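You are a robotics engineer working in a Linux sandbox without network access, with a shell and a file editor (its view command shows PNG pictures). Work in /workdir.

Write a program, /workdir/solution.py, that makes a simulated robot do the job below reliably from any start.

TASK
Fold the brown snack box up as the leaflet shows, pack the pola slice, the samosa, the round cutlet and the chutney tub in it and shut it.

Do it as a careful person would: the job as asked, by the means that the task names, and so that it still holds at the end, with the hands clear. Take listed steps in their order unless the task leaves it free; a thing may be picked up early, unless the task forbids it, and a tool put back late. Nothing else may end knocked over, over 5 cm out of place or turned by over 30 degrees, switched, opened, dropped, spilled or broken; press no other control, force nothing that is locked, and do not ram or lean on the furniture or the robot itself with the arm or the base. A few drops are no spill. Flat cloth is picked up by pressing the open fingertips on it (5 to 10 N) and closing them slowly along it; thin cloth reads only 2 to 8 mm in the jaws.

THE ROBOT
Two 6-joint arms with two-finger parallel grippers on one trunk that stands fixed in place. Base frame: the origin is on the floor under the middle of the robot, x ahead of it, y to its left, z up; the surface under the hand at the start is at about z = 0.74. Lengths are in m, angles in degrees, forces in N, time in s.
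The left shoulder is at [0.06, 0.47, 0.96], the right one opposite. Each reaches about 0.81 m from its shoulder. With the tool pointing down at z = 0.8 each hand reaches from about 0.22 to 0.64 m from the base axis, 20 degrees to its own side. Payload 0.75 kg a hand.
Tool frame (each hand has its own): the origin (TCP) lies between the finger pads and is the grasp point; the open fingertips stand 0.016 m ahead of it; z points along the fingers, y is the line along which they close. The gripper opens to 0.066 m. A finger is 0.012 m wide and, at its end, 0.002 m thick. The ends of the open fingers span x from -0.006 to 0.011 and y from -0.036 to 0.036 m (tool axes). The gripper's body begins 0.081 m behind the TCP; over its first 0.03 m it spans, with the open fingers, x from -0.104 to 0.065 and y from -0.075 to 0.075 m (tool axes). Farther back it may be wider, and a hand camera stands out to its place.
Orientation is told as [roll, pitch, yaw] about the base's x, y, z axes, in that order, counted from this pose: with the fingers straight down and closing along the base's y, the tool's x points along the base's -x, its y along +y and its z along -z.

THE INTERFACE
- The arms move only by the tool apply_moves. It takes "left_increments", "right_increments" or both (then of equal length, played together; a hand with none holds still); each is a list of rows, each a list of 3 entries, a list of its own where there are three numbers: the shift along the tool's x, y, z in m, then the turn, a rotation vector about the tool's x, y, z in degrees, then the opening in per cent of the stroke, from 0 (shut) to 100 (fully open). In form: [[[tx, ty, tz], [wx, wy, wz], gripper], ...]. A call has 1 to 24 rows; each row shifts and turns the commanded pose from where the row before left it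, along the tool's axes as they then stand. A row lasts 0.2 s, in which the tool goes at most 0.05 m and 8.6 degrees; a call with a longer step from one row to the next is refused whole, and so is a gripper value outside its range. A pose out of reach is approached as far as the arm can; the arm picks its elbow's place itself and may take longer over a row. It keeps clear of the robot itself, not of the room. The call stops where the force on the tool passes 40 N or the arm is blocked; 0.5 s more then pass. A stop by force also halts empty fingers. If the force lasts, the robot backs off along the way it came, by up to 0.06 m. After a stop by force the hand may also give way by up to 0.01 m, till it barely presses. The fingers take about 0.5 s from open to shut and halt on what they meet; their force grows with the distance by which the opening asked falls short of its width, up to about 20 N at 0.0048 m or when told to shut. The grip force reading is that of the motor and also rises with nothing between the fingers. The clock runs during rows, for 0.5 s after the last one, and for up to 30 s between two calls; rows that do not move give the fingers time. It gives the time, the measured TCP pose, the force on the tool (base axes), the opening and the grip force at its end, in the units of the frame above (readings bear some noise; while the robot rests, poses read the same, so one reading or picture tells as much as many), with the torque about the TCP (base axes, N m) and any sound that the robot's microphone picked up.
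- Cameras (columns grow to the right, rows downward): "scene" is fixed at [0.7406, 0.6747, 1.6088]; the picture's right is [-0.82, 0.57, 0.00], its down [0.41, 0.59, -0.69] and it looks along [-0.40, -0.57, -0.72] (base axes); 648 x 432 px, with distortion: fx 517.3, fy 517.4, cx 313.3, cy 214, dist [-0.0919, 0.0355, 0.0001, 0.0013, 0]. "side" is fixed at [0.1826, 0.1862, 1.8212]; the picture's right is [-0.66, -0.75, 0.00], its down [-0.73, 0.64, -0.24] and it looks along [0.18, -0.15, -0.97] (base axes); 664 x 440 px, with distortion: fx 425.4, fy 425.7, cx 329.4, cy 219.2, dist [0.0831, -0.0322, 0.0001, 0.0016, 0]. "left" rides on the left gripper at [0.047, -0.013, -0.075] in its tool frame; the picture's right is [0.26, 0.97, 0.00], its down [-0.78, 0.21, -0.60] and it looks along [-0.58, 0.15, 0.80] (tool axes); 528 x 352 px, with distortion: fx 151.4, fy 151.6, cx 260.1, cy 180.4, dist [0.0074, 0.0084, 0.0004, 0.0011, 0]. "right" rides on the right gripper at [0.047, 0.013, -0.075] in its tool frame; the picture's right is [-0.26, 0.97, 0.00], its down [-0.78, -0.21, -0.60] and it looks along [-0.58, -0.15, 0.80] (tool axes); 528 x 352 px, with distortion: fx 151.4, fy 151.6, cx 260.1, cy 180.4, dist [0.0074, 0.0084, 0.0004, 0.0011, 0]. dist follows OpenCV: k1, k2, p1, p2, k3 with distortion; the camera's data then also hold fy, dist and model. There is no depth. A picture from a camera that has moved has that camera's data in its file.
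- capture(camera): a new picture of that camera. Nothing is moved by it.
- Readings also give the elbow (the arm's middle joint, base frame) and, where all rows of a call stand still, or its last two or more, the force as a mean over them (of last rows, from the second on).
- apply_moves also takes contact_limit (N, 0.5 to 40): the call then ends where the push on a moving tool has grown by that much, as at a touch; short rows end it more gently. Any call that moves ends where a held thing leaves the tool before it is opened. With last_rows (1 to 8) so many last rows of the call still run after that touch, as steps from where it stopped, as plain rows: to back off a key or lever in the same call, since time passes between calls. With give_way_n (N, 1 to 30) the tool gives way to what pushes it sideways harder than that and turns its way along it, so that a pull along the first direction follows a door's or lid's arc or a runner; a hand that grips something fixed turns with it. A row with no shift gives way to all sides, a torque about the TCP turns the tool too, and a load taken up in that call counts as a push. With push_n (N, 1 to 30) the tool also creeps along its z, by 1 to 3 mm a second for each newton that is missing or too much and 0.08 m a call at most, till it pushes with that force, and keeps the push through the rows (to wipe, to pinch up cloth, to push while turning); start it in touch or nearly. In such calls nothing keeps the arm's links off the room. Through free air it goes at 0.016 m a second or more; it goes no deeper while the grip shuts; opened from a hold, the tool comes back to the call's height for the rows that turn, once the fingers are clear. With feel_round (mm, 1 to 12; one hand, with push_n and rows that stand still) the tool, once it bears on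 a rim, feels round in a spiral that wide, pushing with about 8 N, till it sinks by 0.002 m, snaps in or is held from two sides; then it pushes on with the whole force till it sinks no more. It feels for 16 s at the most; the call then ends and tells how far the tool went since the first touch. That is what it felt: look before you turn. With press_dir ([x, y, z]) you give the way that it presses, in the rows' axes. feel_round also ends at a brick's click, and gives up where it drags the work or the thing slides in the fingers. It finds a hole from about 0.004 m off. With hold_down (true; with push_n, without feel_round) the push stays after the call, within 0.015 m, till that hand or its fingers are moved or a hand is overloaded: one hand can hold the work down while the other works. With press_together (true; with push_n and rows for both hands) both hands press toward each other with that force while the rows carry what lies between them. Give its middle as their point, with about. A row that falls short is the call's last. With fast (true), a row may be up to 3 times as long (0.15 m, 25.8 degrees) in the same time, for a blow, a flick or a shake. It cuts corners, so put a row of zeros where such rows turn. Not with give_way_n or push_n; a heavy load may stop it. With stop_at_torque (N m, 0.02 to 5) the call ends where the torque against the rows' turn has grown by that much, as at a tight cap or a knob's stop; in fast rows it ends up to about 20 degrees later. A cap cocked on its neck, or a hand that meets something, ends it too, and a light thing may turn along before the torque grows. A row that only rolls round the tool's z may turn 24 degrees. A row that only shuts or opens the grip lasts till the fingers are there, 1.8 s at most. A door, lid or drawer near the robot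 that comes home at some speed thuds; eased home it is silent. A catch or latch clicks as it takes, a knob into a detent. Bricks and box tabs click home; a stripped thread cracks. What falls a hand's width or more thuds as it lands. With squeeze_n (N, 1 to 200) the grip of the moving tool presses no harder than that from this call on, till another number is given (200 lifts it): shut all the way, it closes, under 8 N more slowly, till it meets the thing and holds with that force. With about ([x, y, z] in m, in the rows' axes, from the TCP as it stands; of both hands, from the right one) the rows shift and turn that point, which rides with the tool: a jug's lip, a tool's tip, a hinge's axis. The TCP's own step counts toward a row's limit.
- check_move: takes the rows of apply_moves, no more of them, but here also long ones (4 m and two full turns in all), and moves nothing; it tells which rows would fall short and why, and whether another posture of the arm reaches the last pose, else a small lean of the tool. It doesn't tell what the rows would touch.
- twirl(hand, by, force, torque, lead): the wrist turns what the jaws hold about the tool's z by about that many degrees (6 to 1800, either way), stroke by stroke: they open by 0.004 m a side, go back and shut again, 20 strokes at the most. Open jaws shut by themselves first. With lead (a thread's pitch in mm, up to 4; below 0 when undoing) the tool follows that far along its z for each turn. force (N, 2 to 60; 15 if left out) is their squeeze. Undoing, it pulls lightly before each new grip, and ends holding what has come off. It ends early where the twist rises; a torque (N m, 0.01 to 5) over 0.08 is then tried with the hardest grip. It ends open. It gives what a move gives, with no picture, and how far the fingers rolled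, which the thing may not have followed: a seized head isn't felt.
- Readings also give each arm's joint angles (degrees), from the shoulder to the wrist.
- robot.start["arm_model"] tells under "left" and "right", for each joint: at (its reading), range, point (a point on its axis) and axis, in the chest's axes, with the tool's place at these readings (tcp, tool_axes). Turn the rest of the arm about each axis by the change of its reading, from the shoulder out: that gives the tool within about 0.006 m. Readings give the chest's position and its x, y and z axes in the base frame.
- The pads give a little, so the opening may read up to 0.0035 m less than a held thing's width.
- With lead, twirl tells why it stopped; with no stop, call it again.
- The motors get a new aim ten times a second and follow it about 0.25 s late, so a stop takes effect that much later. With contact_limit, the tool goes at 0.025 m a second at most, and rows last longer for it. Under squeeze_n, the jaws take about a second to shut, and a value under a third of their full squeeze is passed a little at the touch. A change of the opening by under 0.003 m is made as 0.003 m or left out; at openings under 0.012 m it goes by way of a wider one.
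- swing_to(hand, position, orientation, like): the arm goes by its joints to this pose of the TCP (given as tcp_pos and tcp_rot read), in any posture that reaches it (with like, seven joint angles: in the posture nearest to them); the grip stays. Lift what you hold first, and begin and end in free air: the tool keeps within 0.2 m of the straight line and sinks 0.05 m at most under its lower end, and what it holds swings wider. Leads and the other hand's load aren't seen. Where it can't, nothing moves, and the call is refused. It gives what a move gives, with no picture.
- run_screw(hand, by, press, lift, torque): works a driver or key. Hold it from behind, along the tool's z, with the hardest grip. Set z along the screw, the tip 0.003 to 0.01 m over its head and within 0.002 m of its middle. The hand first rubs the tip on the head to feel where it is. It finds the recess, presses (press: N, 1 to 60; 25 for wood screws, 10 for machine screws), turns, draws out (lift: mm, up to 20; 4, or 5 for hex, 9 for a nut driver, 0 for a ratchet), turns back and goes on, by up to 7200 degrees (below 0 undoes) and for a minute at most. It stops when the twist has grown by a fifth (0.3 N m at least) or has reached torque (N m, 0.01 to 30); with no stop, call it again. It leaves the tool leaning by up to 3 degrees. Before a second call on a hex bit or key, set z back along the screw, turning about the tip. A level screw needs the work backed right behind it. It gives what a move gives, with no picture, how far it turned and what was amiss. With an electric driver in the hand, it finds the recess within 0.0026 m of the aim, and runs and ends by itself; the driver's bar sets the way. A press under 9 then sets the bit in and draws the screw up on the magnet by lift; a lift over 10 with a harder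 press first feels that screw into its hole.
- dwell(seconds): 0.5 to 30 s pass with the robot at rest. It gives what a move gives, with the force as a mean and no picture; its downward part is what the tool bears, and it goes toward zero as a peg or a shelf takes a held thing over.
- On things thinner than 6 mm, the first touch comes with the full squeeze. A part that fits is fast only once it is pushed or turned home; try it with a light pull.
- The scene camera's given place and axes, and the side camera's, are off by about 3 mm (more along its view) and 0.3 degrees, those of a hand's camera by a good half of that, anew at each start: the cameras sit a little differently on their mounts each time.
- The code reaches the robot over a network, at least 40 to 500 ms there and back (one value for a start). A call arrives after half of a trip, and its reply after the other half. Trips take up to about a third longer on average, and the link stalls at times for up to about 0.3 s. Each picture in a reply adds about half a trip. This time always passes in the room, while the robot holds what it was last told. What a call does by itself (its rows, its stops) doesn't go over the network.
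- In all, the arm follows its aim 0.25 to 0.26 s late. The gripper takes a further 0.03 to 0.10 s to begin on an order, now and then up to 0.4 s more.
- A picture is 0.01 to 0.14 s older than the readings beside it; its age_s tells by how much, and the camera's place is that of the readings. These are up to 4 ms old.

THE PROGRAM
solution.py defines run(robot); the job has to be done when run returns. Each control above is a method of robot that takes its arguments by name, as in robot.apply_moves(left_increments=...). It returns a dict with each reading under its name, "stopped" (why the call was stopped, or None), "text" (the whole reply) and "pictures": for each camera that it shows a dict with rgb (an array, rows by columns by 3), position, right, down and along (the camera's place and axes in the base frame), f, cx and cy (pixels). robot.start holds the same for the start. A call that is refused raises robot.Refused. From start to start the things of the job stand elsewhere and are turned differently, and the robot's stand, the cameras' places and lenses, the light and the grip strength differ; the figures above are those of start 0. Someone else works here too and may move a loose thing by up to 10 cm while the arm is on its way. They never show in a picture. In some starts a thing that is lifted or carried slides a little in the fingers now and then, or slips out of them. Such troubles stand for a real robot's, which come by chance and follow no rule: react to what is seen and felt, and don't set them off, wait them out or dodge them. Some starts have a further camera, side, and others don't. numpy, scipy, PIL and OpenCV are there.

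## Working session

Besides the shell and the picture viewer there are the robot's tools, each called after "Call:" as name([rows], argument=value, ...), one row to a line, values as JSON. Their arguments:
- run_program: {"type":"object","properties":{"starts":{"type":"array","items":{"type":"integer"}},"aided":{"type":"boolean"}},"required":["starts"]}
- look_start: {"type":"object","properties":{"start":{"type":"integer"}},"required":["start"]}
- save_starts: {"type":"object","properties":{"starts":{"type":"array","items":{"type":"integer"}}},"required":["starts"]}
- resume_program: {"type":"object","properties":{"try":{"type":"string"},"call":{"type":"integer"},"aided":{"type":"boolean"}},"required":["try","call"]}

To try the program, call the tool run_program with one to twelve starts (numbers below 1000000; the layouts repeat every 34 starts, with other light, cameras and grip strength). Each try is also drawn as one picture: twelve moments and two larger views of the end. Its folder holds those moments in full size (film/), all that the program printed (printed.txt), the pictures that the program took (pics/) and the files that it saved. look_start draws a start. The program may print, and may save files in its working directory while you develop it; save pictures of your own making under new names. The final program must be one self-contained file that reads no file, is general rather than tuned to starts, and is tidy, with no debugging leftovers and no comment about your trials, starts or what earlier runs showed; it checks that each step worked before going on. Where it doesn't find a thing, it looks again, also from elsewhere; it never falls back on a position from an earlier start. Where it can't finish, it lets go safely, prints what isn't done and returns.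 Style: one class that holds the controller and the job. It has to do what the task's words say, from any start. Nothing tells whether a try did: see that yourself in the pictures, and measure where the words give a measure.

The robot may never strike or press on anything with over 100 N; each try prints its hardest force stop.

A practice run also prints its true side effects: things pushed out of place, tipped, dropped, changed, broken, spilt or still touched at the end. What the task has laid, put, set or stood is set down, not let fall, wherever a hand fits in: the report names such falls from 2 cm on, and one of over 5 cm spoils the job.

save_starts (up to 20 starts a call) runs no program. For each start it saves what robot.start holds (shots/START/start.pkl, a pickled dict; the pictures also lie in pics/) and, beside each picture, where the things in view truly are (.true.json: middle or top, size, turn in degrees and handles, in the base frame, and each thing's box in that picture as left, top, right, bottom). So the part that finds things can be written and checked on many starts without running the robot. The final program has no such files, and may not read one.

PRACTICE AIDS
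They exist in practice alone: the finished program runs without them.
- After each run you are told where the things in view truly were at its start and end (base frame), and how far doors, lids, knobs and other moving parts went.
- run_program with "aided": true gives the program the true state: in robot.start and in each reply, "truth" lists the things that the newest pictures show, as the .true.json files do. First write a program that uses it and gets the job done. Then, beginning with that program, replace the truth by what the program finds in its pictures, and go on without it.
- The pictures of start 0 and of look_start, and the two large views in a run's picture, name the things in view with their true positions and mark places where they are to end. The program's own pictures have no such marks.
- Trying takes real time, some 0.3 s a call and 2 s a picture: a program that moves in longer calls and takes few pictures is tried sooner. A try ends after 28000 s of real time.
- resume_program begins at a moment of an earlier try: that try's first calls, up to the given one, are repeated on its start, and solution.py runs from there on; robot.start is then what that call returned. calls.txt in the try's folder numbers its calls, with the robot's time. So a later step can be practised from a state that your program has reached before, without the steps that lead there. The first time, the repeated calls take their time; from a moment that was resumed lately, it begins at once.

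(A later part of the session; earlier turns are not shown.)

```bash
cd /workdir; cat src/a_geom.py src/b_vision.py src/c_arm.py
```

```text
from types import SimpleNamespace

import cv2
import numpy as np
from scipy.spatial.transform import Rotation

X, Y, Z = np.eye(3)
TABLE = 0.74            # height of the table top
CARD = 0.003            # thickness of the card
STROKE = 0.066          # widest opening of a gripper
DOWN = np.diag([-1.0, 1.0, -1.0])


# ---------------------------------------------------------------- geometry

def unit(v):
    v = np.asarray(v, float)
    return v / np.maximum(np.linalg.norm(v, axis=-1, keepdims=True), 1e-12)


def spin(vector):
    """Rotation matrix of a rotation vector in radians."""
    return Rotation.from_rotvec(vector).as_matrix()


def turn(axis, degrees):
    return spin(unit(axis) * np.radians(degrees))


def rotvec(matrix):
    return Rotation.from_matrix(matrix).as_rotvec()


def from_rpy(angles):
    return Rotation.from_euler('xyz', angles, degrees=True).as_matrix() @ DOWN


def _panels():
    """The blank's panels: parent, a point of the crease, the way out from it, outline (flat, mm)."""
    def mirrored(half):
        return half + [(-x, y) for x, y in reversed(half)]

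    table = {
        'base': (None, (0, 0), (0, 1), mirrored([(96.5, -101.5), (96.5, 101.5)])),
        'front': ('base', (0, -101.5), (0, -1), mirrored([(96.5, -149.5), (96.5, -101.5)])),
        'top': ('front', (0, -149.5), (0, -1), mirrored([(93.5, -156), (93.5, -149.5)])),
        'inner': ('top', (0, -156), (0, -1), mirrored([(90.5, -202.5), (93.5, -156)])),
        'back': ('base', (0, 101.5), (0, 1), mirrored([(96.5, 101.5), (96.5, 149.5)])),
        'lid': ('back', (0, 149.5), (0, 1), mirrored([(92, 149.5), (92, 343.5)])),
        'tuck': ('lid', (0, 343.5), (0, 1), mirrored([(85.5, 343.5), (75.5, 383.5)])),
    }
    for s, tag in ((-1, 'near'), (1, 'far')):
        for name, parent, crease, out, outline in (
                ('side', 'base', (96.5, 0), (1, 0), [(96.5, -98.5), (144, -98.5), (144, 98.5), (96.5, 98.5)]),
                ('front ear', tag + ' side', (120, -98.5), (0, -1),
                 [(99.5, -157.5), (133, -157.5), (142, -137), (142, -98.5), (99.5, -98.5)]),
                ('back ear', tag + ' side', (120, 98.5), (0, 1),
                 [(99.5, 98.5), (142, 98.5), (142, 135), (132, 154.5), (99.5, 154.5)]),
                ('wing', 'lid', (92, 250), (1, 0),
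                 [(92, 156.5), (101, 159.5), (110, 167), (121, 181), (131.5, 200), (131.5, 320.5), (92, 336.5)])):
            points = [(s * x, y) for x, y in outline][::s]
            table[f'{tag} {name}'] = (parent, (s * crease[0], crease[1]), (s * out[0], out[1]), points)

    def lift(points):
        points = np.array(points, float)
        return np.concatenate([points, np.zeros(points.shape[:-1] + (1,))], -1)

    return {name: dict(parent=parent, crease=lift(crease) / 1000, out=lift(out), axis=np.cross(lift(out), Z),
                       outline=lift(outline) / 1000)
            for name, (parent, crease, out, outline) in table.items()}


PANELS = _panels()
NAMES = list(PANELS)
CREASES = NAMES[1:]
BOX_SIZE = 6 + len(CREASES)


def _chain(name):
    return [] if name == 'base' else _chain(PANELS[name]['parent']) + [name]


MOVED_BY = np.array([[crease in _chain(name) for crease in CREASES] for name in NAMES])


def panel_frames(box):
    """Rotation and shift that take each panel from the flat blank to its place in the base frame."""
    frames = {'base': (box['R'], box['p'])}
    for name in CREASES:
        panel = PANELS[name]
        R, t = frames[panel['parent']]
        fold = turn(panel['axis'], box[name])
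        frames[name] = (R @ fold, t + R @ (panel['crease'] - fold @ panel['crease']))
    return frames


def flat_box(x, y, yaw):
    return dict({name: 0.0 for name in CREASES}, p=np.array([x, y, TABLE + CARD / 2]), R=turn(Z, yaw))


def moved_box(box, change):
    moved = dict(box, p=box['p'] + change[:3], R=spin(change[3:6]) @ box['R'])
    moved.update({name: box[name] + np.degrees(angle) for name, angle in zip(CREASES, change[6:])})
    return moved


def yaw_of(R):
    return np.degrees(np.arctan2(R[1, 0], R[0, 0]))


def _rim_samples(step=0.006):
    """Points along all panel edges and slots: panel, place, outward normal, panel joined there (or -1)."""
    rows = []

    def along(index, a, b, joined):
        length = np.linalg.norm(b - a)
        count = max(1, int(length / step))
        for t in (np.arange(count) + 0.5) / count:
            point = a + t * (b - a)
            normal = np.cross(unit(b - a), Z)
            rows.append((index, point, normal, joined(point + 0.001 * normal)))

    def neighbour(point):
        for index, name in enumerate(NAMES):
            if cv2.pointPolygonTest(PANELS[name]['outline'][:, :2].astype('f') * 1000,
                                    tuple(point[:2] * 1000), False) > 0:
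                return index
        return -1

    for index, name in enumerate(NAMES):
        outline = PANELS[name]['outline']
        for a, b in zip(outline, np.roll(outline, -1, 0)):
            along(index, a, b, neighbour)
    for s in (-1, 1):
        slot = np.array([[-18, -2.2, 0], [-18, 2.2, 0], [18, 2.2, 0], [18, -2.2, 0]]) / 1000 + [s * 0.053, -0.095, 0]
        for a, b in zip(slot, np.roll(slot, -1, 0)):
            along(0, a, b, lambda point: -2)
    index, point, normal, joined = (np.array(column) for column in zip(*rows))
    tab = (index == NAMES.index('inner')) & (normal[:, 1] < -0.9) & (abs(abs(point[:, 0]) - 0.0525) < 0.017)
    point[tab, 1] -= 0.003
    return index, point, normal, joined


RIM_PANEL, RIM_POINT, RIM_NORMAL, RIM_JOINED = _rim_samples()

FINGER = np.array([(x, y, z) for xs, ys, z in (((-2, 8), (0, 2), 16), ((-15, 25), (5, 26), -40),
                                               ((-17, 31), (6, 29), -55), ((-10, 24), (7, 29), -66))
                   for x in xs for y in ys]) / 1000


def finger_points(side, opening):
    """Corners of one finger in the tool frame."""
    return (FINGER + [0, opening / 2, 0]) * [1, side, 1]


HAND = np.array([(x, y, z) for z in (-0.081, -0.111)
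                 for x, y in ((-0.104, -0.03), (-0.104, 0.03), (0.065, -0.04), (0.065, 0.04),
                              (-0.02, -0.075), (-0.02, 0.075), (0.03, -0.075), (0.03, 0.075))])


def crease_frame(box, name, along=0.0):
    """A point on a crease, and the ways out from it, along it and up from the panel that it hangs on."""
    panel = PANELS[name]
    R, t = panel_frames(box)[panel['parent']]
    return SimpleNamespace(hinge=t + R @ (panel['crease'] + along * panel['axis']), out=R @ panel['out'],
                           axis=R @ panel['axis'], up=R[:, 2],
                           length=((PANELS['inner' if name == 'top' else name]['outline'] - panel['crease'])
                                   @ panel['out']).max())


def in_plane(crease, out, up, angle=0.0):
    """A point across a crease, turned about it with the flap."""
    return crease.hinge + turn(crease.axis, angle) @ (out * crease.out + up * crease.up)


def jaws_across(crease, tilt, flip, lean):
    """Tool axes with the jaws closing across a crease, tilted inward about it and leaning along it."""
    across = turn(crease.axis, tilt) @ crease.out
    along = turn(across, lean) @ turn(crease.axis, tilt) @ -crease.up
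    return np.array([np.cross(flip * across, along), flip * across, along]).T


def tip_at(point, R, y=0.0):
    """The pose that puts the lowest part of the fingers' ends, at y in the tool frame, on a point."""
    return dict(p=point - R @ [0.003 + 0.005 * np.clip(-8 * R[2, 0], -1, 1), y, 0.016], R=R)


def pressing(pose, point, force):
    return dict(pose, load=np.r_[force, np.cross(point - pose['p'], force)])


# ---------------------------------------------------------------- pictures

def camera_pose(picture):
    u, _, v = np.linalg.svd(np.array([picture['right'], picture['down'], picture['along']], float))
    return np.array(picture['position'], float), u @ v


def make_view(picture, mount=None, opening=0.0):
    """A picture with its camera and colour measures; mount is a hand camera's pose in the tool frame."""
    position, axes = camera_pose(picture)
    tool = None if mount is None else (position - axes.T @ mount[1] @ mount[0], axes.T @ mount[1])
    smooth = cv2.GaussianBlur(picture['rgb'].astype('f'), (0, 0), 0.7)
    red, green, blue = np.moveaxis(np.log(smooth + 10), -1, 0)
    view = dict(position=position, axes=axes,
                focus=np.array([picture['f'], picture.get('fy', picture['f'])]),
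                centre=np.array([picture['cx'], picture['cy']]),
                dist=np.array(picture.get('dist', [0] * 5), float),
                rgb=smooth, tan=2 * green - red - blue, warm=red - blue, light=green,
                hidden=np.zeros(red.shape, 'f'), tool=tool)
    if tool is not None:
        for side in (-1, 1):
            corners = tool[0] + finger_points(side, opening) @ tool[1].T
            between = np.concatenate([corners[:, None] * t + corners * (1 - t) for t in (0, 0.25, 0.5)])
            pixels, _ = project(view, between.reshape(-1, 3))
            cv2.fillConvexPoly(view['hidden'], cv2.convexHull(np.round(pixels).astype(np.int32)), 1)
        view['hidden'] = cv2.dilate(view['hidden'], np.ones((7, 7)))
    return view


def project(view, points):
    local = (points - view['position']) @ view['axes'].T
    depth = local[..., 2]
    x, y = np.moveaxis(local[..., :2] / np.maximum(depth, 1e-3)[..., None], -1, 0)
    k1, k2, p1, p2, k3 = view['dist']
    r2 = np.minimum(x * x + y * y, 1.3 * np.sum((view['centre'] / view['focus']) ** 2))
    scale = 1 + r2 * (k1 + r2 * (k2 + r2 * k3))
    near = np.clip(np.stack([x, y]), -2.5, 2.5)
    u = x * scale + 2 * p1 * near[0] * near[1] + p2 * (r2 + 2 * near[0] ** 2)
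    v = y * scale + p1 * (r2 + 2 * near[1] ** 2) + 2 * p2 * near[0] * near[1]
    return np.stack([u, v], -1) * view['focus'] + view['centre'], depth


def rays(view, pixels):
    camera = np.array([[view['focus'][0], 0, view['centre'][0]], [0, view['focus'][1], view['centre'][1]], [0, 0, 1]])
    flat = cv2.undistortPoints(np.asarray(pixels, float).reshape(-1, 1, 2), camera, view['dist'])[:, 0]
    return unit(np.c_[flat, np.ones(len(flat))] @ view['axes'])


def sample(image, pixels, outside=0.0):
    return cv2.remap(image, pixels[..., 0].astype('f'), pixels[..., 1].astype('f'), cv2.INTER_LINEAR,
                     borderMode=cv2.BORDER_CONSTANT, borderValue=outside)


def moved_view(view, about, motion):
    """The view with its camera, and the tool that carries it, turned about a point and shifted."""
    R = spin(motion[3:])
    moved = dict(view, position=about + R @ (view['position'] - about) + motion[:3], axes=view['axes'] @ R.T)
    if view['tool'] is not None:
        moved['tool'] = (about + R @ (view['tool'][0] - about) + motion[:3], R @ view['tool'][1])
    return moved


def panel_hits(frames, origin, directions):
    """Distance along each ray to each panel, infinite where it misses."""
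    hits = np.full((len(directions), len(NAMES)), np.inf)
    for index, name in enumerate(NAMES):
        R, t = frames[name]
        start, heading = (origin - t) @ R, directions @ R
        reach = -start[2] / np.where(abs(heading[:, 2]) < 1e-6, 1e-6, heading[:, 2])
        point = start[:2] + reach[:, None] * heading[:, :2]
        corner = PANELS[name]['outline'][:, :2]
        edge = np.roll(corner, -1, 0) - corner
        offset = point[:, None] - corner
        inside = (edge[:, 0] * offset[..., 1] - edge[:, 1] * offset[..., 0] >= 0).all(1) & (reach > 0)
        hits[inside, index] = reach[inside]
    return hits


def visible_rims(view, frames):
    """The card's edges that this camera can see, with their pixels, normals and what lies behind them."""
    R = np.array([frames[name][0] for name in NAMES])[RIM_PANEL]
    t = np.array([frames[name][1] for name in NAMES])[RIM_PANEL]
    middle = np.einsum('nij,nj->ni', R, RIM_POINT) + t
    outward, face = np.einsum('nij,nj->ni', R, RIM_NORMAL), R[:, :, 2]
    tangent = np.cross(face, outward)
    sight = middle - view['position']
    across = unit(np.cross(tangent, sight))
    across *= np.where(np.sum(across * outward, 1) < 0, -1, 1)[:, None]
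    lean = np.sum(across * face, 1)
    joined = RIM_JOINED >= 0
    point = middle + CARD / 2 * np.where(joined[:, None], across, np.sign(lean)[:, None] * face)
    pixel, depth = project(view, point)
    step = project(view, point + 1e-4 * tangent)[0] - pixel
    normal = unit(np.c_[step[:, 1], -step[:, 0]])
    normal *= np.sign(np.sum(normal * (project(view, point + 1e-4 * across)[0] - pixel), 1))[:, None]
    height, width = view['tan'].shape
    distance = np.linalg.norm(sight, axis=1)
    seen = (depth > 0.02) & (pixel > 3).all(1) & (pixel < [width - 4, height - 4]).all(1)
    everyone = np.arange(len(point))
    front = panel_hits(frames, view['position'], unit(point - view['position']))
    front[everyone, RIM_PANEL] = np.inf
    front[everyone[joined], RIM_JOINED[joined]] = np.inf
    seen &= front.min(1) > distance - 0.004
    margin = np.maximum(0.001, distance / view['focus'][0])[:, None]
    behind = panel_hits(frames, view['position'], unit(point + margin * across - view['position']))
    behind[everyone, RIM_PANEL] = np.inf
    bare = ~np.isfinite(behind.min(1))
    over = ~bare & (abs(np.sum(unit(sight) * np.array([frames[n][0][:, 2] for n in NAMES])[behind.argmin(1)], 1))
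                    * (behind.min(1) - distance).clip(0, 1) > 0.008)
    other = np.array([frames[name][0][:, 2] for name in NAMES])[np.maximum(RIM_JOINED, 0)]
    facing = np.sum(face * unit(sight), 1)
    skyline = facing * np.sum(other * sight, 1) < 0
    close = distance < 0.0016 * view['focus'][0]
    edge = np.where(joined, skyline & (RIM_JOINED > RIM_PANEL), (RIM_JOINED == -1) | (close & (abs(lean) < 0.7)))
    edge &= seen & (bare | over)
    level = joined & seen & (RIM_JOINED > RIM_PANEL) & (np.sum(face * other, 1) > 0.97) & (facing < -0.25) & close
    point = np.where(level[:, None], middle + CARD / 2 * face, point)
    keep = np.flatnonzero(edge | level)
    pixel = project(view, point[keep])[0]
    scale = np.sum((project(view, (point + 1e-4 * outward)[keep])[0] - pixel) * normal[keep], 1) / 0.1
    spacing = 0.006 * np.linalg.norm(step, axis=1) / 1e-4
    weight = np.clip(spacing / 4, 0.15, 1.5) * np.where(level, 0.4, np.where(bare, 1, 0.6))
    return dict(index=keep, point=point[keep], pixel=pixel, normal=normal[keep], bare=bare[keep],
                crease=level[keep], scale=abs(scale), weight=weight[keep])


def find_creases(view, rims, reach):
    """Offset of the dark line of each flat crease along its normal in pixels, and how clear it is."""
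    step = np.maximum(rims['scale'], 0.7)[:, None]
    offsets = np.arange(-10, 11)
    normal = rims['normal']
    tangent = normal[:, ::-1] * [1, -1] * step
    grid = rims['pixel'][:, None] + (offsets * step)[..., None] * normal[:, None]
    light = sum(sample(view['light'], grid + t * tangent[:, None]) for t in (-3, -1.5, 0, 1.5, 3)) / 5
    light = (light[:, :-2] + light[:, 1:-1] + light[:, 2:]) / 3
    blocked = ((sample(view['hidden'], grid, 1.0) > 0) | (sample(view['warm'], grid) < 0.3)).any(1)
    dip = (light[:, :-8] + light[:, 8:]) / 2 - light[:, 4:-4]
    depth = np.minimum(light[:, :-8], light[:, 8:]) - light[:, 4:-4]
    best = 1 + np.argmax(dip[:, 1:-1], 1)
    rows = np.arange(len(best))
    a, b, c = (dip[rows, best + i] for i in (-1, 0, 1))
    offset = (best - 5 + np.clip((a - c) / np.minimum(2 * (a - 2 * b + c), -1e-6), -0.7, 0.7)) * step[:, 0]
    return offset, np.clip(depth[rows, best] / 0.015 - 1, 0, 1) * ~blocked * (b < 0.15) * (reach <= 8)


def find_edges(view, rims, reach):
    """Offset of the nearest fitting edge along each rim's normal in pixels, and how clear it is."""
    offsets = np.arange(-reach - 4, reach + 5)
    normal = rims['normal']
    tangent = normal[:, ::-1] * [1, -1]
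    grid = rims['pixel'][:, None] + offsets[:, None] * normal[:, None]

    def profile(key, outside=0.0):
        return sum(sample(view[key], grid + t * tangent[:, None], outside) for t in (-1.5, 0, 1.5)) / 3

    def sides(values):
        count = 2 * reach + 1
        return (sum(values[:, i:i + count] for i in (1, 2, 3)) / 3, sum(values[:, i:i + count] for i in (5, 6, 7)) / 3)

    tan, warm, light, rgb = profile('tan'), profile('warm'), profile('light'), profile('rgb')
    (tan_in, tan_out), (warm_in, warm_out), (light_in, light_out) = sides(tan), sides(warm), sides(light)
    hidden_in, hidden_out = sides(profile('hidden', 1.0))
    free = (hidden_in + hidden_out == 0) & (warm_in > 0.3) & ((warm_out > 0.3) | (light_out > light_in))
    contrast = abs(light[:, 3:-5] - light[:, 5:-3])
    clear = np.where(rims['bare'][:, None], (tan_in - tan_out) / 0.1 * (1 + np.minimum(contrast, 0.3)),
                     np.minimum(contrast / 0.06, 2) * (tan_out > tan_in - 0.08)) * free
    clear = np.minimum(clear, 2.5)
    best = np.argmax(clear * (1 - 0.4 * (offsets[4:-4] / reach) ** 2), 1)
    rows = np.arange(len(best))
    slope = np.linalg.norm(np.log(rgb[:, 2:] + 30) - np.log(rgb[:, :-2] + 30), axis=2)
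    peak = best + 2 + np.argmax(slope[rows[:, None], best[:, None] + [2, 3, 4]], 1)
    a, b, c = (slope[rows, peak + i] for i in (-1, 0, 1))
    fine = np.clip((a - c) / np.minimum(2 * (a - 2 * b + c), -1e-6), -0.7, 0.7)
    edges = offsets[peak + 1] + fine, np.clip((clear[rows, best] - 0.5) / 0.5, 0, 1)
    return np.where(rims['crease'], find_creases(view, rims, reach), edges)


def fit_box(box, views, prior, reaches):
    """Fit the box and the cameras to the card's edges in the pictures.

    prior is the covariance of the box's pose, its creases and each camera's pose (m, rad). Returns the
    change of these numbers, their new covariance, and each panel's found and visible length of edge."""
    play = np.linalg.cholesky(prior + 1e-12 * np.eye(len(prior)))
    pivots = [view['position'] if view['tool'] is None else view['tool'][0] for view in views]
    state, scaled = np.zeros(len(play)), np.zeros(len(play))
    for reach in reaches:
        fitted = moved_box(box, state)
        frames = panel_frames(fitted)
        axes = np.array([frames[name][0] @ PANELS[name]['axis'] for name in CREASES])
        hinges = np.array([frames[name][0] @ PANELS[name]['crease'] + frames[name][1] for name in CREASES])
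        rows, offsets, weights, counted, panels = [np.zeros((0, len(play)))], [[]], [[]], [[]], [np.zeros(0, int)]
        for i, view in enumerate(views):
            own = slice(BOX_SIZE + 6 * i, BOX_SIZE + 6 * i + 6)
            view = moved_view(view, pivots[i], state[own])
            rims = visible_rims(view, frames)
            if not len(rims['index']):
                continue
            offset, clear = find_edges(view, rims, reach)
            point, panel = rims['point'], RIM_PANEL[rims['index']]
            pull = np.stack([np.sum((project(view, point + 1e-4 * axis)[0] - rims['pixel']) * rims['normal'], 1)
                             for axis in (X, Y, Z)], 1) / 1e-4
            row = np.zeros((len(point), len(play)))
            row[:, :3], row[:, 3:6] = pull, np.cross(point - fitted['p'], pull)
            row[:, 6:BOX_SIZE] = np.sum(np.cross(axes, point[:, None] - hinges) * pull[:, None], 2) * MOVED_BY[panel]
            row[:, own] = -np.c_[pull, np.cross(point - pivots[i], pull)]
            noise = np.hypot(0.5, 0.0004 * np.linalg.norm(pull, axis=1))
            rows.append(row / noise[:, None])
            offsets.append(offset / noise)
            weights.append(clear * rims['weight'] / 4)
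            spot = rims['pixel'][:, None]
            open_view = (sample(view['hidden'], spot, 1.0) == 0) & (sample(view['warm'], spot) > 0.25)
            counted.append(open_view[:, 0] * rims['weight'] / 4)
            panels.append(panel)
        rows, offsets, weights, counted, panels = map(np.concatenate, (rows, offsets, weights, counted, panels))
        rows, change = rows @ play, np.zeros(len(play))
        for width in np.geomspace(max(2.0, 1.2 * reach), max(1.5, 0.4 * reach), 5):
            trust = weights / (1 + ((offsets - rows @ change) / width) ** 2) ** 2
            normal = (rows.T * trust) @ rows + np.eye(len(play))
            change = np.linalg.solve(normal, (rows.T * trust) @ offsets - scaled)
        scaled += change
        state = play @ scaled
    found = np.minimum(weights, counted) * (abs(offsets - rows @ change) < 2.5)
    support = {name: (4 * found[panels == i].sum(), 4 * counted[panels == i].sum()) for i, name in enumerate(NAMES)}
    return state, play @ np.linalg.solve(normal, play.T), support




def fold_score(views, box, name):
    """How well the edges of the panels that a crease moves lie on edges in the pictures."""
    frames, score = panel_frames(box), 0.0
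    for view in views:
        rims = visible_rims(view, frames)
        own = MOVED_BY[RIM_PANEL[rims['index']], CREASES.index(name)] & ~rims['crease']
        if own.any():
            rims = {key: value[own] for key, value in rims.items()}
            offset, clear = find_edges(view, rims, 4)
            shown = sample(view['hidden'], rims['pixel'][:, None], 1.0)[:, 0] == 0
            score += np.sum(rims['weight'] * (clear / (1 + (offset / 2.5) ** 2) - 0.25 * shown))
    return score
# ---------------------------------------------------------------- arms

HANDS = ('left', 'right')
JOINTS = [0, 1, 3, 4, 5, 6]
STIFFNESS = np.array([60.0, 280, 220, 42, 100, 10])             # N m per radian
LAG = np.radians([0.22, 0.72, 0.45, 0.2, 0.2, 0.36])            # by which friction keeps a joint behind
PLATFORM = (0.195, 0.88)                                        # front edge and top of the robot's stand
ARM_DOUBT = np.r_[[0.02, 0.02, 0.02, 0.04, 0.04, 0.04], [0.004] * 3, [0.012] * 3, [0.0018] * 3, [0.003] * 3]


def make_arm(start, hand):
    """An arm's model, and its state: what was commanded, aimed at and read."""
    model, chest = start['arm_model'][hand], np.array(start['chest position'])
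    u, _, v = np.linalg.svd(np.array(model['tool_axes']).T)
    position, R = np.array(start[hand + '_tcp_pos']), from_rpy(start[hand + '_tcp_rot'])
    camera, axes = camera_pose(start['pictures'][hand])
    return SimpleNamespace(
        at=np.radians(model['at'])[JOINTS], limits=np.radians(model['range'])[JOINTS],
        points=np.array(model['point'])[JOINTS] + chest, axes=unit(np.array(model['axis'])[JOINTS]),
        tcp=np.array(model['tcp']) + chest, R=u @ v, mount=(R.T @ (camera - position), axes @ R),
        error=np.zeros(len(ARM_DOUBT)), command=(position, R), q=np.radians(start[hand + '_joint angles'])[JOINTS],
        aim=None, adrift=True, heading=np.zeros(6), trim=np.zeros(6), load=np.zeros(6), opening=STROKE)


def forward(arm, q):
    """Tool position and rotation, Jacobian and joint places of the arm as its motors tell it."""
    R, t, axes, points = np.eye(3), np.zeros(3), [], []
    for axis, point, step in zip(arm.axes, arm.points, spin(arm.axes * (q - arm.at)[:, None])):
        axes.append(R @ axis)
        points.append(R @ point + t)
        R, t = R @ step, t + R @ (point - step @ point)
    p, axes, points = R @ arm.tcp + t, np.array(axes), np.array(points)
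    return p, R @ arm.R, np.vstack([np.cross(axes, p - points).T, axes.T]), points


def inverse(arm, p, R, q):
    """Joint angles near q for a pose as the motors tell it, and by how much they miss it."""
    for _ in range(40):
        here, facing, J, _ = forward(arm, q)
        miss = np.r_[p - here, 0.2 * rotvec(R @ facing.T)]
        if np.linalg.norm(miss) < 2e-5:
            break
        J[3:] *= 0.2
        step = J.T @ np.linalg.solve(J @ J.T + 1e-5 * np.eye(6), miss)
        q = np.clip(q + step * min(1, 0.4 / abs(step).max()), *arm.limits.T)
    return q, np.linalg.norm(miss)


def true_pose(arm, q):
    """Where the tool really is at these joint readings."""
    p, R, _, _ = forward(arm, q + arm.error[:6])
    lean = spin(arm.error[9:12])
    return arm.points[1] + arm.error[6:9] + lean @ (p - arm.points[1]), lean @ R


def joints_for(arm, p, R, q):
    """The joint readings near q at which the tool really is at this pose, and by how much they miss it."""
    lean = spin(arm.error[9:12])
    q, miss = inverse(arm, arm.points[1] + lean.T @ (p - arm.points[1] - arm.error[6:9]), lean.T @ R, q + arm.error[:6])
    return q - arm.error[:6], miss


def posture(arm, p, R, bend=22):
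    """Joint readings for a pose with the elbow up and bent, or None where it is out of reach or meets the robot."""
    wrist = p - 0.2 * R[:, 2] - arm.points[1]
    seed = np.array([arm.axes[0, 2] * np.arctan2(wrist[1], wrist[0]), 0.5, 1.2, 0, 1.5, 0])
    _, facing, J, _ = forward(arm, seed)
    seed[5] = np.arctan2(np.cross(facing[:, 1], R[:, 1]) @ J[3:, 5], facing[:, 1] @ R[:, 1])
    q, miss = joints_for(arm, p, R, seed)
    margin = np.degrees(np.minimum(q - arm.limits[:, 0], arm.limits[:, 1] - q))
    hand = p + HAND @ R.T
    clear = not ((hand[:, 0] < PLATFORM[0]) & (hand[:, 2] < PLATFORM[1])).any()
    return q if miss < 0.001 and margin.min() > 5 and np.degrees(q[2]) > bend and abs(q[3]) < 1.9 and clear else None


def give(arm, q, load):
    """How far the joints yield to their own weight and to a force and torque that the tool exerts."""
    _, R, J, points = forward(arm, q)
    centres = np.array([(points[1] + points[2]) / 2, (points[2] + points[3]) / 2, points[4],
                        points[4] + R @ [-0.02, 0, 0.11]])
    weights = np.outer([0.45, 0.4, 0.25, 0.42], -9.8 * Z)
    sag = [np.cross(centres[first:] - points[j], weights[first:]).sum(0) @ J[3:, j]
           for j, first in enumerate((0, 0, 1, 2, 3, 3))]
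    return (sag - J.T @ load) / STIFFNESS


def cross_matrix(v):
    return np.cross(np.eye(3), v)
```

```bash
cd /workdir; cat src/d_control.py src/e_fold.py
```

```text
# ---------------------------------------------------------------- the job

class Failure(Exception):
    """A step that could not be done."""


class BoxPacker:
    PARTS = dict(left=slice(BOX_SIZE, BOX_SIZE + 18), right=slice(BOX_SIZE + 18, BOX_SIZE + 36),
                 scene=slice(BOX_SIZE + 36, BOX_SIZE + 42), side=slice(BOX_SIZE + 42, BOX_SIZE + 48))

    def __init__(self, robot):
        self.robot = robot
        self.arms = {hand: make_arm(robot.start, hand) for hand in HANDS}
        self.fixed = {name: np.zeros(6) for name in ('scene', 'side') if name in robot.start['pictures']}
        self.doubt = np.diag(np.r_[np.zeros(BOX_SIZE), ARM_DOUBT, ARM_DOUBT, ([0.004] * 3 + [0.005] * 3) * 2] ** 2)
        self.box = None
        self.note(robot.start)
        for arm in self.arms.values():
            arm.aim = arm.q

    # ------------------------------------------------------------ moving

    def note(self, reply):
        self.reading = reply
        for hand, arm in self.arms.items():
            arm.q, _ = inverse(arm, np.array(reply[hand + '_tcp_pos']), from_rpy(reply[hand + '_tcp_rot']),
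                               np.radians(reply[hand + '_joint angles'])[JOINTS])

    def pose(self, hand):
        """Where the tool is."""
        return true_pose(self.arms[hand], self.arms[hand].q)

    def aimed(self, hand):
        """Where the tool was last sent."""
        return true_pose(self.arms[hand], self.arms[hand].aim)

    def sync(self, hand):
        """Make the robot's commanded pose known again; the hand must be in free air."""
        arm = self.arms[hand]
        p, R, _, _ = forward(arm, arm.q - give(arm, arm.q, np.zeros(6)))
        angles = Rotation.from_matrix(R @ DOWN).as_euler('xyz', degrees=True)
        self.note(self.robot.swing_to(hand=hand, position=p.tolist(), orientation=angles.tolist(),
                                      like=self.reading[hand + '_joint angles']))
        arm.command, arm.aim, arm.heading, arm.trim, arm.load = (p, R), arm.q, np.zeros(6), np.zeros(6), np.zeros(6)
        arm.adrift = False

    def rows_to(self, hand, q, opening, load):
        """Rows that bring the joints to q, with their friction and their give made up for."""
        arm = self.arms[hand]
        arm.heading = np.clip(arm.heading + (q - arm.aim) / np.radians(0.06), -1, 1)
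        arm.aim, arm.opening, arm.load = q, opening, load
        p, R, _, _ = forward(arm, q - give(arm, q, load) + LAG * arm.heading + arm.trim)
        here, facing = arm.command
        twist = rotvec(facing.T @ R)
        count = int(max(np.linalg.norm(p - here) / 0.048, np.degrees(np.linalg.norm(twist)) / 8.4)) + 1
        arm.command = p, R
        return [[((facing @ spin(twist * i / count)).T @ (p - here) / count).tolist(),
                 np.degrees(twist / count).tolist(), float(np.clip(100 * opening / STROKE, 0, 100))]
                for i in range(count)]

    def play(self, rows, **options):
        """Send rows of one or both hands; returns whether they all ran."""
        length = max(map(len, rows.values()))
        rows = {hand: own + [[[0, 0, 0], [0, 0, 0], own[-1][2]]] * (length - len(own)) for hand, own in rows.items()}
        for first in range(0, length, 24):
            self.note(self.robot.apply_moves(**{hand + '_increments': own[first:first + 24]
                                                for hand, own in rows.items()}, **options))
            if self.reading['stopped'] or 'out of reach' in self.reading['text']:
                for hand in rows:
                    arm = self.arms[hand]
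                    arm.command, arm.adrift = forward(arm, arm.q)[:2], True
                    arm.aim, arm.heading, arm.trim, arm.load = arm.q, np.zeros(6), np.zeros(6), np.zeros(6)
                return False
        return True

    def path_rows(self, hand, stops, speed=0.15, rate=35):
        """Rows along straight lines through stops: dicts of p, R, opening and load, each kept if left out."""
        arm, rows = self.arms[hand], []
        for stop in stops:
            (here, facing), load = self.aimed(hand), arm.load
            p, R = stop.get('p', here), stop.get('R', facing)
            twist = rotvec(R @ facing.T)
            count = int(max(np.linalg.norm(p - here) / speed, np.degrees(np.linalg.norm(twist)) / rate) / 0.2) + 1
            count = max(count, stop.get('rows', 1))
            for t in np.arange(1, count + 1) / count:
                q, miss = joints_for(arm, here + t * (p - here), spin(t * twist) @ facing, arm.aim)
                if miss > 0.004:
                    raise Failure(f'the {hand} arm cannot reach {np.round(p, 3)}')
                rows += self.rows_to(hand, q, stop.get('opening', arm.opening),
                                     load + t * (stop.get('load', load) - load))
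        return rows

    def follow(self, hand, stops, speed=0.15, rate=35, **options):
        return self.play({hand: self.path_rows(hand, stops, speed, rate)}, **options)

    def move(self, hand, speed=0.15, rate=35, **stop):
        return self.follow(hand, [stop], speed, rate)

    def travel(self, hand, p, R, opening=None, height=0.1):
        """Go to a pose by way of a height at which the fingers clear everything."""
        arm = self.arms[hand]
        here, facing = self.aimed(hand)
        rows = []
        if here[2] < TABLE + height:
            rows = self.path_rows(hand, [dict(p=self.above(hand, here, facing, height), load=np.zeros(6))])
        if arm.adrift:
            if rows:
                self.play({hand: rows})
            self.sync(hand)
            rows = []
        start, goal = arm.aim, posture(arm, self.above(hand, p, R, height), R, 8)
        if goal is None:
            raise Failure(f'the {hand} arm cannot reach {np.round(p, 3)}')
        count = int(np.degrees(abs(goal - start) / [4.5, 5, 6, 7, 7, 8]).max()) + 1
        for t in np.arange(1, count + 1) / count:
            rows += self.rows_to(hand, start + t * (goal - start), arm.opening if opening is None else opening,
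                                 np.zeros(6))
        if not self.play({hand: rows + self.path_rows(hand, [dict(p=p, R=R)])}):
            raise Failure(f'the {hand} arm was stopped on its way')

    def above(self, hand, p, R, height):
        """The point at this height over p, drawn toward the shoulder as far as the reach demands."""
        arm = self.arms[hand]
        high = np.r_[p[:2], max(p[2], TABLE + height)]
        for _ in range(12):
            if posture(arm, high, R, 12) is not None:
                break
            high = high + 0.005 * unit((arm.points[1] - high) * [1, 1, 0]) * (1 if high[0] > 0.3 else 0)
        return high

    def settle(self, hand, within=0.0012, tries=4):
        """In free air, work off what the joints still miss of their aim."""
        arm = self.arms[hand]
        for _ in range(tries):
            miss = arm.aim - arm.q
            if np.linalg.norm(self.pose(hand)[0] - self.aimed(hand)[0]) < within and abs(miss).max() < 0.008:
                break
            off = abs(miss) > np.radians(0.06)
            onward = off & (miss * arm.heading > 0)
            arm.trim = arm.trim + miss * np.where(onward, 1, 0.3 * off)
            arm.heading = np.where(off & ~onward, np.sign(miss), arm.heading)
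            self.play({hand: self.rows_to(hand, arm.aim, arm.opening, arm.load)})

    # ------------------------------------------------------------ looking

    def view(self, camera, picture=None):
        """A picture from where its camera is believed to be, and how that place follows from the errors."""
        picture = picture or self.robot.capture(camera=camera)['pictures'][camera]
        follows = np.zeros((6, len(self.doubt)))
        if camera in self.fixed:
            view = make_view(picture)
            follows[:, self.PARTS[camera]] = np.eye(6)
            return dict(moved_view(view, view['position'], self.fixed[camera]), follows=follows)
        arm = self.arms[camera]
        view = make_view(picture, arm.mount, self.reading[camera + '_opening'])
        q, _ = inverse(arm, *view['tool'], arm.q)
        p, R = true_pose(arm, q)
        lever = R @ (arm.mount[0] + arm.error[12:15])
        stand, mount = np.eye(6), np.kron(np.eye(2), R)
        stand[:3, 3:], mount[:3, 3:] = -cross_matrix(p - arm.points[1]), cross_matrix(lever) @ R
        follows[:, self.PARTS[camera]] = np.hstack([forward(arm, q + arm.error[:6])[2], stand, mount])
        return dict(view, position=p + lever, axes=arm.mount[1] @ (R @ spin(arm.error[15:])).T, tool=(p, R),
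                    follows=follows)

    def fit(self, views, box, shift, twist, creases, reaches):
        """One fit of the box, from a guess that may be off by shift (m), twist and creases (degrees)."""
        loose = np.r_[shift, shift, 0, 0, 0, np.radians([twist] + [creases.get(name, 0) for name in CREASES])]
        doubt = self.doubt + np.diag(np.r_[loose, np.zeros(len(self.doubt) - BOX_SIZE)] ** 2)
        follows = np.vstack([np.eye(BOX_SIZE, len(doubt))] + [view['follows'] for view in views])
        jitter = np.concatenate([[1e-6] * BOX_SIZE] + [[0.0002] * 3 + [0.0003] * 3 if view['tool'] is None
                                                       else [0.0007] * 3 + [0.003] * 3 for view in views])
        prior = follows @ doubt @ follows.T + np.diag(jitter ** 2)
        state, posterior, support = fit_box(box, views, prior, reaches)
        gain = np.linalg.solve(prior, follows @ doubt).T
        change = gain @ state
        found, visible = np.sum(list(support.values()), 0)
        return SimpleNamespace(box=moved_box(box, change), change=change, support=support, views=views, state=state,
                               doubt=doubt - gain @ (prior - posterior) @ gain.T, found=found,
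                               share=found / max(visible, 1))

    def accept(self, fit):
        self.box, self.doubt = fit.box, (fit.doubt + fit.doubt.T) / 2
        for hand, arm in self.arms.items():
            arm.error = arm.error + fit.change[self.PARTS[hand]]
        for name in self.fixed:
            self.fixed[name] = self.fixed[name] + fit.change[self.PARTS[name]]

    def at(self, *point):
        """A point of the box's frame (m, z from the table) in the base frame."""
        return self.box['p'] + self.box['R'] @ (np.array(point) - CARD / 2 * Z)

    # ------------------------------------------------------------ folding

    def style(self, hand, poses, leans=(0, 10, -10, 20, -20, 30, -30)):
        """The way round and the least lean in which the arm reaches all poses(flip, lean), or None."""
        arm = self.arms[hand]
        for bend in (35, 22):
            for lean in leans:
                turns = {}
                for flip in (1, -1):
                    joints = [posture(arm, pose['p'], pose['R'], bend) for pose in poses(flip, lean)]
                    low = min((pose['p'] + HAND @ pose['R'].T)[:, 2].min() for pose in poses(flip, lean))
                    if all(q is not None for q in joints) and low > TABLE + 0.02 \
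                            and abs(np.diff(joints, axis=0)).max(initial=0) < 1.6:
                        turns[flip] = abs(joints[0][5] - arm.aim[5]) + 0.5 * abs(joints[0][5]) - 100 * low
                if turns:
                    return min(turns, key=turns.get), lean
        return None

    def flap_style(self, hand, name, along, box=None):
        crease = crease_frame(box or self.box, name, along)
        return self.style(hand, lambda flip, lean: [
            tip_at(in_plane(crease, out, up), jaws_across(crease, tilt, flip, lean))
            for out, up, tilt in ((crease.length - 0.029, 0.03, -3), (crease.length - 0.029, 0, -3), (-0.03, 0.01, 38))])

    def let_go(self, hand, opening, rise=0.03):
        """Ease the grip, stop pressing, open the jaws and draw back along the fingers."""
        for _ in range(2):
            eased = min(opening, max(self.reading[hand + '_opening'] + 0.005, 0.012))
            if self.follow(hand, [dict(opening=eased, rows=3)], squeeze_n=200):
                break
        p, R = self.aimed(hand)
        self.follow(hand, [dict(load=np.zeros(6)), dict(p=p - 0.004 * R[:, 2]), dict(opening=opening, rows=2),
                           dict(p=p - rise * R[:, 2])], speed=0.08)
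        if self.arms[hand].adrift:
            self.sync(hand)

    def rock(self, hand, name, along, style, most=42):
        """With one finger pressing at the crease, shut the other on the flap's edge and rock both inward.

        A low flap is held by its edge and follows; a higher one slides into the jaws. Returns the angle reached."""
        flip, lean = style
        crease, angle = crease_frame(self.box, name, along), self.box[name]
        edge = (in_plane(crease, crease.length, -CARD / 2, min(angle, 90)) - crease.hinge) @ crease.out
        press, squeeze = (31, 15) if angle < 12 else (22, 14)

        def pose(inner, tilt, opening, force, outward=0.0):
            point = in_plane(crease, inner, CARD / 2)
            return pressing(tip_at(point, jaws_across(crease, tilt, flip, lean), -flip * opening / 2),
                            point + outward * crease.out, -force * Z)

        wide = min(STROKE, max(edge + 0.012, 0.03))
        start = pose(-0.007, -3, wide, 0)
        self.move(hand, p=start['p'] + 0.006 * Z, R=start['R'], opening=wide, speed=0.08)
        self.settle(hand)
        self.follow(hand, [start, dict(pose(-0.007, -3, wide, 7, 0.02), rows=2),
                           dict(opening=edge + 0.002, rows=3)], speed=0.03)
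        self.trace(hand, 'touch')
        least = edge - 0.012 if angle < 12 else 0
        held = self.follow(hand, [dict(load=pose(-0.003, -3, edge, press, 0.006)['load'], rows=2),
                                  dict(opening=least, rows=3 if least else 6)], squeeze_n=squeeze)
        self.trace(hand, 'pinch')
        reached = angle
        for first in np.arange(-3, most, (most + 3) / 4):
            width = self.reading[hand + '_opening']
            if not held or width < least + 0.003 * (least > 0):
                break
            reached = first + (angle + 3 if width > 0.012 else 88)
            held = self.follow(hand, [pose(-0.002, first + (most + 3) * t / 4, width + 0.002, press if least else 14)
                                      for t in (1 / 3, 2 / 3, 1)], rate=30)
            self.trace(hand, f'rock {first + (most + 3) / 4:.0f}')
        width = self.reading[hand + '_opening']
        if held and width > least + 0.003 * (least > 0):
            reached = most + (angle + 3 if width > 0.012 else 88)
        if held and width < 0.025 and not least:
            self.follow(hand, [pose(-0.002, t, width + 0.002, 8) for t in np.linspace(most, -5, 6)[1:]], rate=45)
            self.trace(hand, 'back')
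        self.let_go(hand, min(STROKE, width + 0.03), 0.02)
        self.trace(hand, f'off {reached:.0f}')
        return reached

    def bend(self, hand, name, along, style, goal, tilt=38):
        """Hold the card down with one finger and push the raised flap over to this angle with the other."""
        flip, lean = style
        crease, angle = crease_frame(self.box, name, along), self.box[name]
        edge = (in_plane(crease, crease.length, -CARD / 2, min(angle, 90)) - crease.hinge) @ crease.out
        inside = min(0.04, STROKE - edge - 0.006)
        wide = min(STROKE, inside + edge + 0.012)

        def pose(tilt, opening, force):
            point = in_plane(crease, -inside, CARD / 2)
            R = jaws_across(crease, tilt, flip, lean)
            return dict(pressing(tip_at(point, R, -flip * (opening / 2 + 0.002 * (tilt > 5))), point, -force * Z),
                        opening=opening)

        def opening_for(tilt, fold):
            """The opening at which the outer finger's end lies on the flap."""
            t, f = np.radians([tilt, fold])
            return (inside * np.sin(f) + CARD / 2 * (1 + np.cos(f))) / np.sin(f - t) - 0.002

        start = pose(-1, wide, 0)
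        self.move(hand, p=start['p'] + 0.008 * Z, R=start['R'], opening=wide, speed=0.08)
        self.settle(hand)
        self.follow(hand, [start, dict(pose(-1, wide, 22), rows=2)], speed=0.03)
        self.trace(hand, f'press {inside*1e3:.0f}')
        upright = inside + 0.005
        stops = [pose(0, opening, 22) for opening in np.linspace(wide, upright, 2 + int((wide - upright) / 0.007))[1:]]
        done = self.follow(hand, stops + [dict(rows=2)])
        self.trace(hand, 'upright')
        if done and self.reading[hand + '_opening'] < upright + 0.006:
            tilt = min(tilt, goal - 85)
            last = opening_for(tilt, goal)
            stops = [pose(tilt * t, upright + (last + 0.004 - upright) * t * t, 18) for t in np.linspace(0, 1, 7)[1:]]
            done = self.follow(hand, stops + [dict(pose(tilt, last, 18), opening=last - 0.001, rows=3)])
            self.trace(hand, f'over {goal} {last*1e3:.1f}')
            if done:
                self.follow(hand, [pose(tilt * 0.7, upright, 15), pose(0, min(STROKE, inside + 0.03), 12)])
        self.let_go(hand, self.arms[hand].opening if done else STROKE, 0.01)

    def inspect(self, hand, name, along, style, spread):
        """Hover over a flap and measure how far it stands up."""
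        crease = crease_frame(self.box, name, along)
        out = max(crease.length * np.cos(np.radians(self.box[name])) - 0.029, -0.012)
        pose = tip_at(in_plane(crease, out, 0.06), jaws_across(crease, 0, *style))
        self.travel(hand, pose['p'], pose['R'], STROKE, 0.075)
        self.look([hand], {name: spread})

    def fold_flap(self, hand, name, along, goal):
        """Fold a flap that lies on the table until it stays at this angle or beyond."""
        beyond, spread = 62, (0, 0)
        for _ in range(10):
            style = self.flap_style(hand, name, along)
            if style is None:
                raise Failure(f'the {name} is out of reach')
            self.inspect(hand, name, along, style, spread)
            angle = self.box[name]
            if angle > goal:
                return
            if angle < 50 or goal < 80:
                self.rock(hand, name, along, style, 42 if angle < 50 else 46)
                spread = (angle - 2, 90)
            else:
                self.bend(hand, name, along, style, min(goal + beyond, 165))
                spread, beyond = (angle - 2, goal + 25), beyond + 4
        raise Failure(f'the {name} does not stay up')

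    def shift_box(self, hand, name, along, x, y, yaw):
        """Take a wall by its faces and slide the box to another place."""
        there = dict(self.box, **{key: flat_box(x, y, yaw)[key] for key in 'pR'})
        there['p'][2] = self.box['p'][2]

        def grip(box, flip, lean, height=0.022):
            crease = crease_frame(box, name, along)
            return tip_at(in_plane(crease, height, 0, box[name]), jaws_across(crease, box[name] - 90, flip, lean))

        style = self.style(hand, lambda *style: [grip(self.box, *style), grip(there, *style)])
        if style is None:
            raise Failure(f'the {name} is out of reach')
        self.travel(hand, **grip(self.box, *style, 0.065), opening=0.035, height=0.08)
        self.follow(hand, [grip(self.box, *style), dict(opening=0, rows=4)], speed=0.08, squeeze_n=12)
        self.trace(hand, 'grip')
        way = moved_box(self.box, np.r_[there['p'] - self.box['p'], np.zeros(BOX_SIZE - 3)] / 2)
        way['R'] = turn(Z, (yaw + yaw_of(self.box['R'])) / 2)
        self.follow(hand, [grip(way, *style), grip(there, *style), dict(rows=2)], speed=0.08, rate=15)
        self.trace(hand, 'moved')
        self.box = there
        self.let_go(hand, 0.035, 0.045)

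    def turn_ear(self, hand, name, goal):
        """Take an ear by its faces and turn it about its upright crease to this angle and back."""
        side, angle = PANELS[name]['parent'], self.box[name]
        crease = crease_frame(dict(self.box, **{side: 85}), name)
        down = -crease.axis * np.sign(crease.axis[2])
        bias = turn(np.cross(crease.out, Z), 1)

        def grip(fold, flip, lean, depth=0.0, force=0.0):
            across = turn(crease.axis, fold) @ crease.up
            along = turn(across, lean) @ down
            R = np.array([np.cross(flip * across, along), flip * across, along]).T
            point = in_plane(crease, 0.045, 0, fold) + depth * down
            if force:
                R, point = bias @ R, crease.hinge + bias @ (point - crease.hinge)
            return pressing(tip_at(point, R), crease.hinge, force * down)

        style = self.style(hand, lambda *style: [grip(fold, *style) for fold in np.linspace(angle, goal, 5)],
                           (0, 6, -6, 12, -12))
        if style is None:
            raise Failure(f'the {name} is out of reach')
        over = grip(angle, *style, -0.04)
        self.travel(hand, over['p'], over['R'], 0.04, 0.075)
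        self.follow(hand, [grip(angle, *style), dict(opening=0, rows=4)], speed=0.08, squeeze_n=200)
        self.trace(hand, f'grip {style}')
        folds = np.linspace(angle, goal, 2 + int((goal - angle) / 8))
        self.follow(hand, [grip(fold, *style, 0, 4) for fold in folds] + [dict(rows=15)], rate=45)
        self.trace(hand, 'ear')
        self.follow(hand, [grip(fold, *style, 0, 4) for fold in np.linspace(goal, goal * 0.6, 7)[1:]], rate=45)
        self.let_go(hand, 0.03, 0.04)

    def hold_down(self, hand, x, y, force):
        """Press on the base with both fingers, leaning away from the other hand, and stay there."""
        point = self.at(x, y, CARD)
        crease = crease_frame(self.box, 'near side')
        lean = 20 if hand == 'left' else -20
        poses = [tip_at(point, jaws_across(crease, 0, flip, sign * lean)) for flip in (1, -1) for sign in (1, -1)]
        pose = next(pose for pose in poses if pose['R'][1, 2] * lean < 0 and pose['R'][2, 0] < 0)
        self.travel(hand, pose['p'] + 0.01 * Z, pose['R'], 0.04)
        self.follow(hand, [pose, dict(pressing(pose, point, -force * Z), rows=3)], speed=0.04)
        self.trace(hand, 'hold')

    def lift_front(self, hand, goal=88):
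        """Take the flange by its faces and pull the front wall up with it."""
        crease = crease_frame(self.box, 'front')
        flange = self.box['front'] + self.box['top'] + self.box['inner']

        def grip(fold, direction, flip, lean, out=0.028, force=0.0):
            point = in_plane(crease, 0.048, 0, fold) + out * turn(crease.axis, direction) @ crease.out
            pose = tip_at(point, jaws_across(crease, direction - 90, flip, lean))
            return pressing(pose, point, force * turn(crease.axis, fold) @ crease.up)

        start = self.box['front']
        style = self.style(hand, lambda *style: [grip(start, flange, *style), grip(goal, 88, *style)])
        if style is None:
            raise Failure('the front wall is out of reach')
        over = grip(start, flange, *style, 0.065)
        self.travel(hand, over['p'], over['R'], 0.04, 0.09)
        self.follow(hand, [grip(start, flange, *style), dict(opening=0, rows=4)], speed=0.08, squeeze_n=200)
        self.trace(hand, f'grip {style}')
        for part in np.array_split(np.linspace(0, 1, 13)[1:], 4):
            self.follow(hand, [grip(start + t * (goal - start), flange + min(2 * t, 1) * (88 - flange), *style,
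                                    force=5 - 2 * t) for t in part], speed=0.06)
            self.trace(hand, f'lift {part[-1]:.2f}')
        self.follow(hand, [grip(fold, 90, *style) for fold in np.linspace(goal, 45, 4)[1:]], speed=0.06)
        self.trace(hand, 'back')
        self.let_go(hand, 0.04, 0.045)
        self.trace(hand, 'off')

    def roll_front(self, hand):
        """Sweep the flange over the ears with one finger, press it down and squeeze it to the front wall."""
        crease = crease_frame(self.box, 'front')

        def astride(inner, outer, height, force, flip, lean):
            point = in_plane(crease, inner, height)
            pose = tip_at(point, jaws_across(crease, 0, flip, lean), -flip * (outer - inner) / 2)
            return dict(pressing(pose, point, -force[0] * crease.out - force[1] * Z), opening=outer - inner)

        way = [(0.062, 0.128, 0.068, (0, 0)), (0.02, 0.086, 0.072, (1, 0)), (-0.024, 0.042, 0.070, (2.5, 1)),
               (-0.036, 0.030, 0.055, (2, 3)), (-0.037, 0.029, 0.042, (1, 5)), (-0.037, 0.003, 0.040, (2, 5)),
               (-0.032, 0.003, 0.026, (1, 7)), (-0.020, 0.003, 0.018, (0, 5)), (-0.010, 0.002, 0.016, (0, 3))]
        style = self.style(hand, lambda *style: [astride(*stop, *style) for stop in way])
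        if style is None:
            raise Failure('the front wall is out of reach')
        first = astride(*way[0], *style)
        self.travel(hand, first['p'], first['R'], STROKE, 0.105)
        for stop in way[1:]:
            self.follow(hand, [dict(astride(*stop, *style), rows=3)], speed=0.06)
            self.trace(hand, f'roll {stop}')
        self.follow(hand, [dict(opening=0, rows=5)])
        self.trace(hand, 'shut')
        self.let_go(hand, 0.03, 0.05)
        self.trace(hand, 'off')
```

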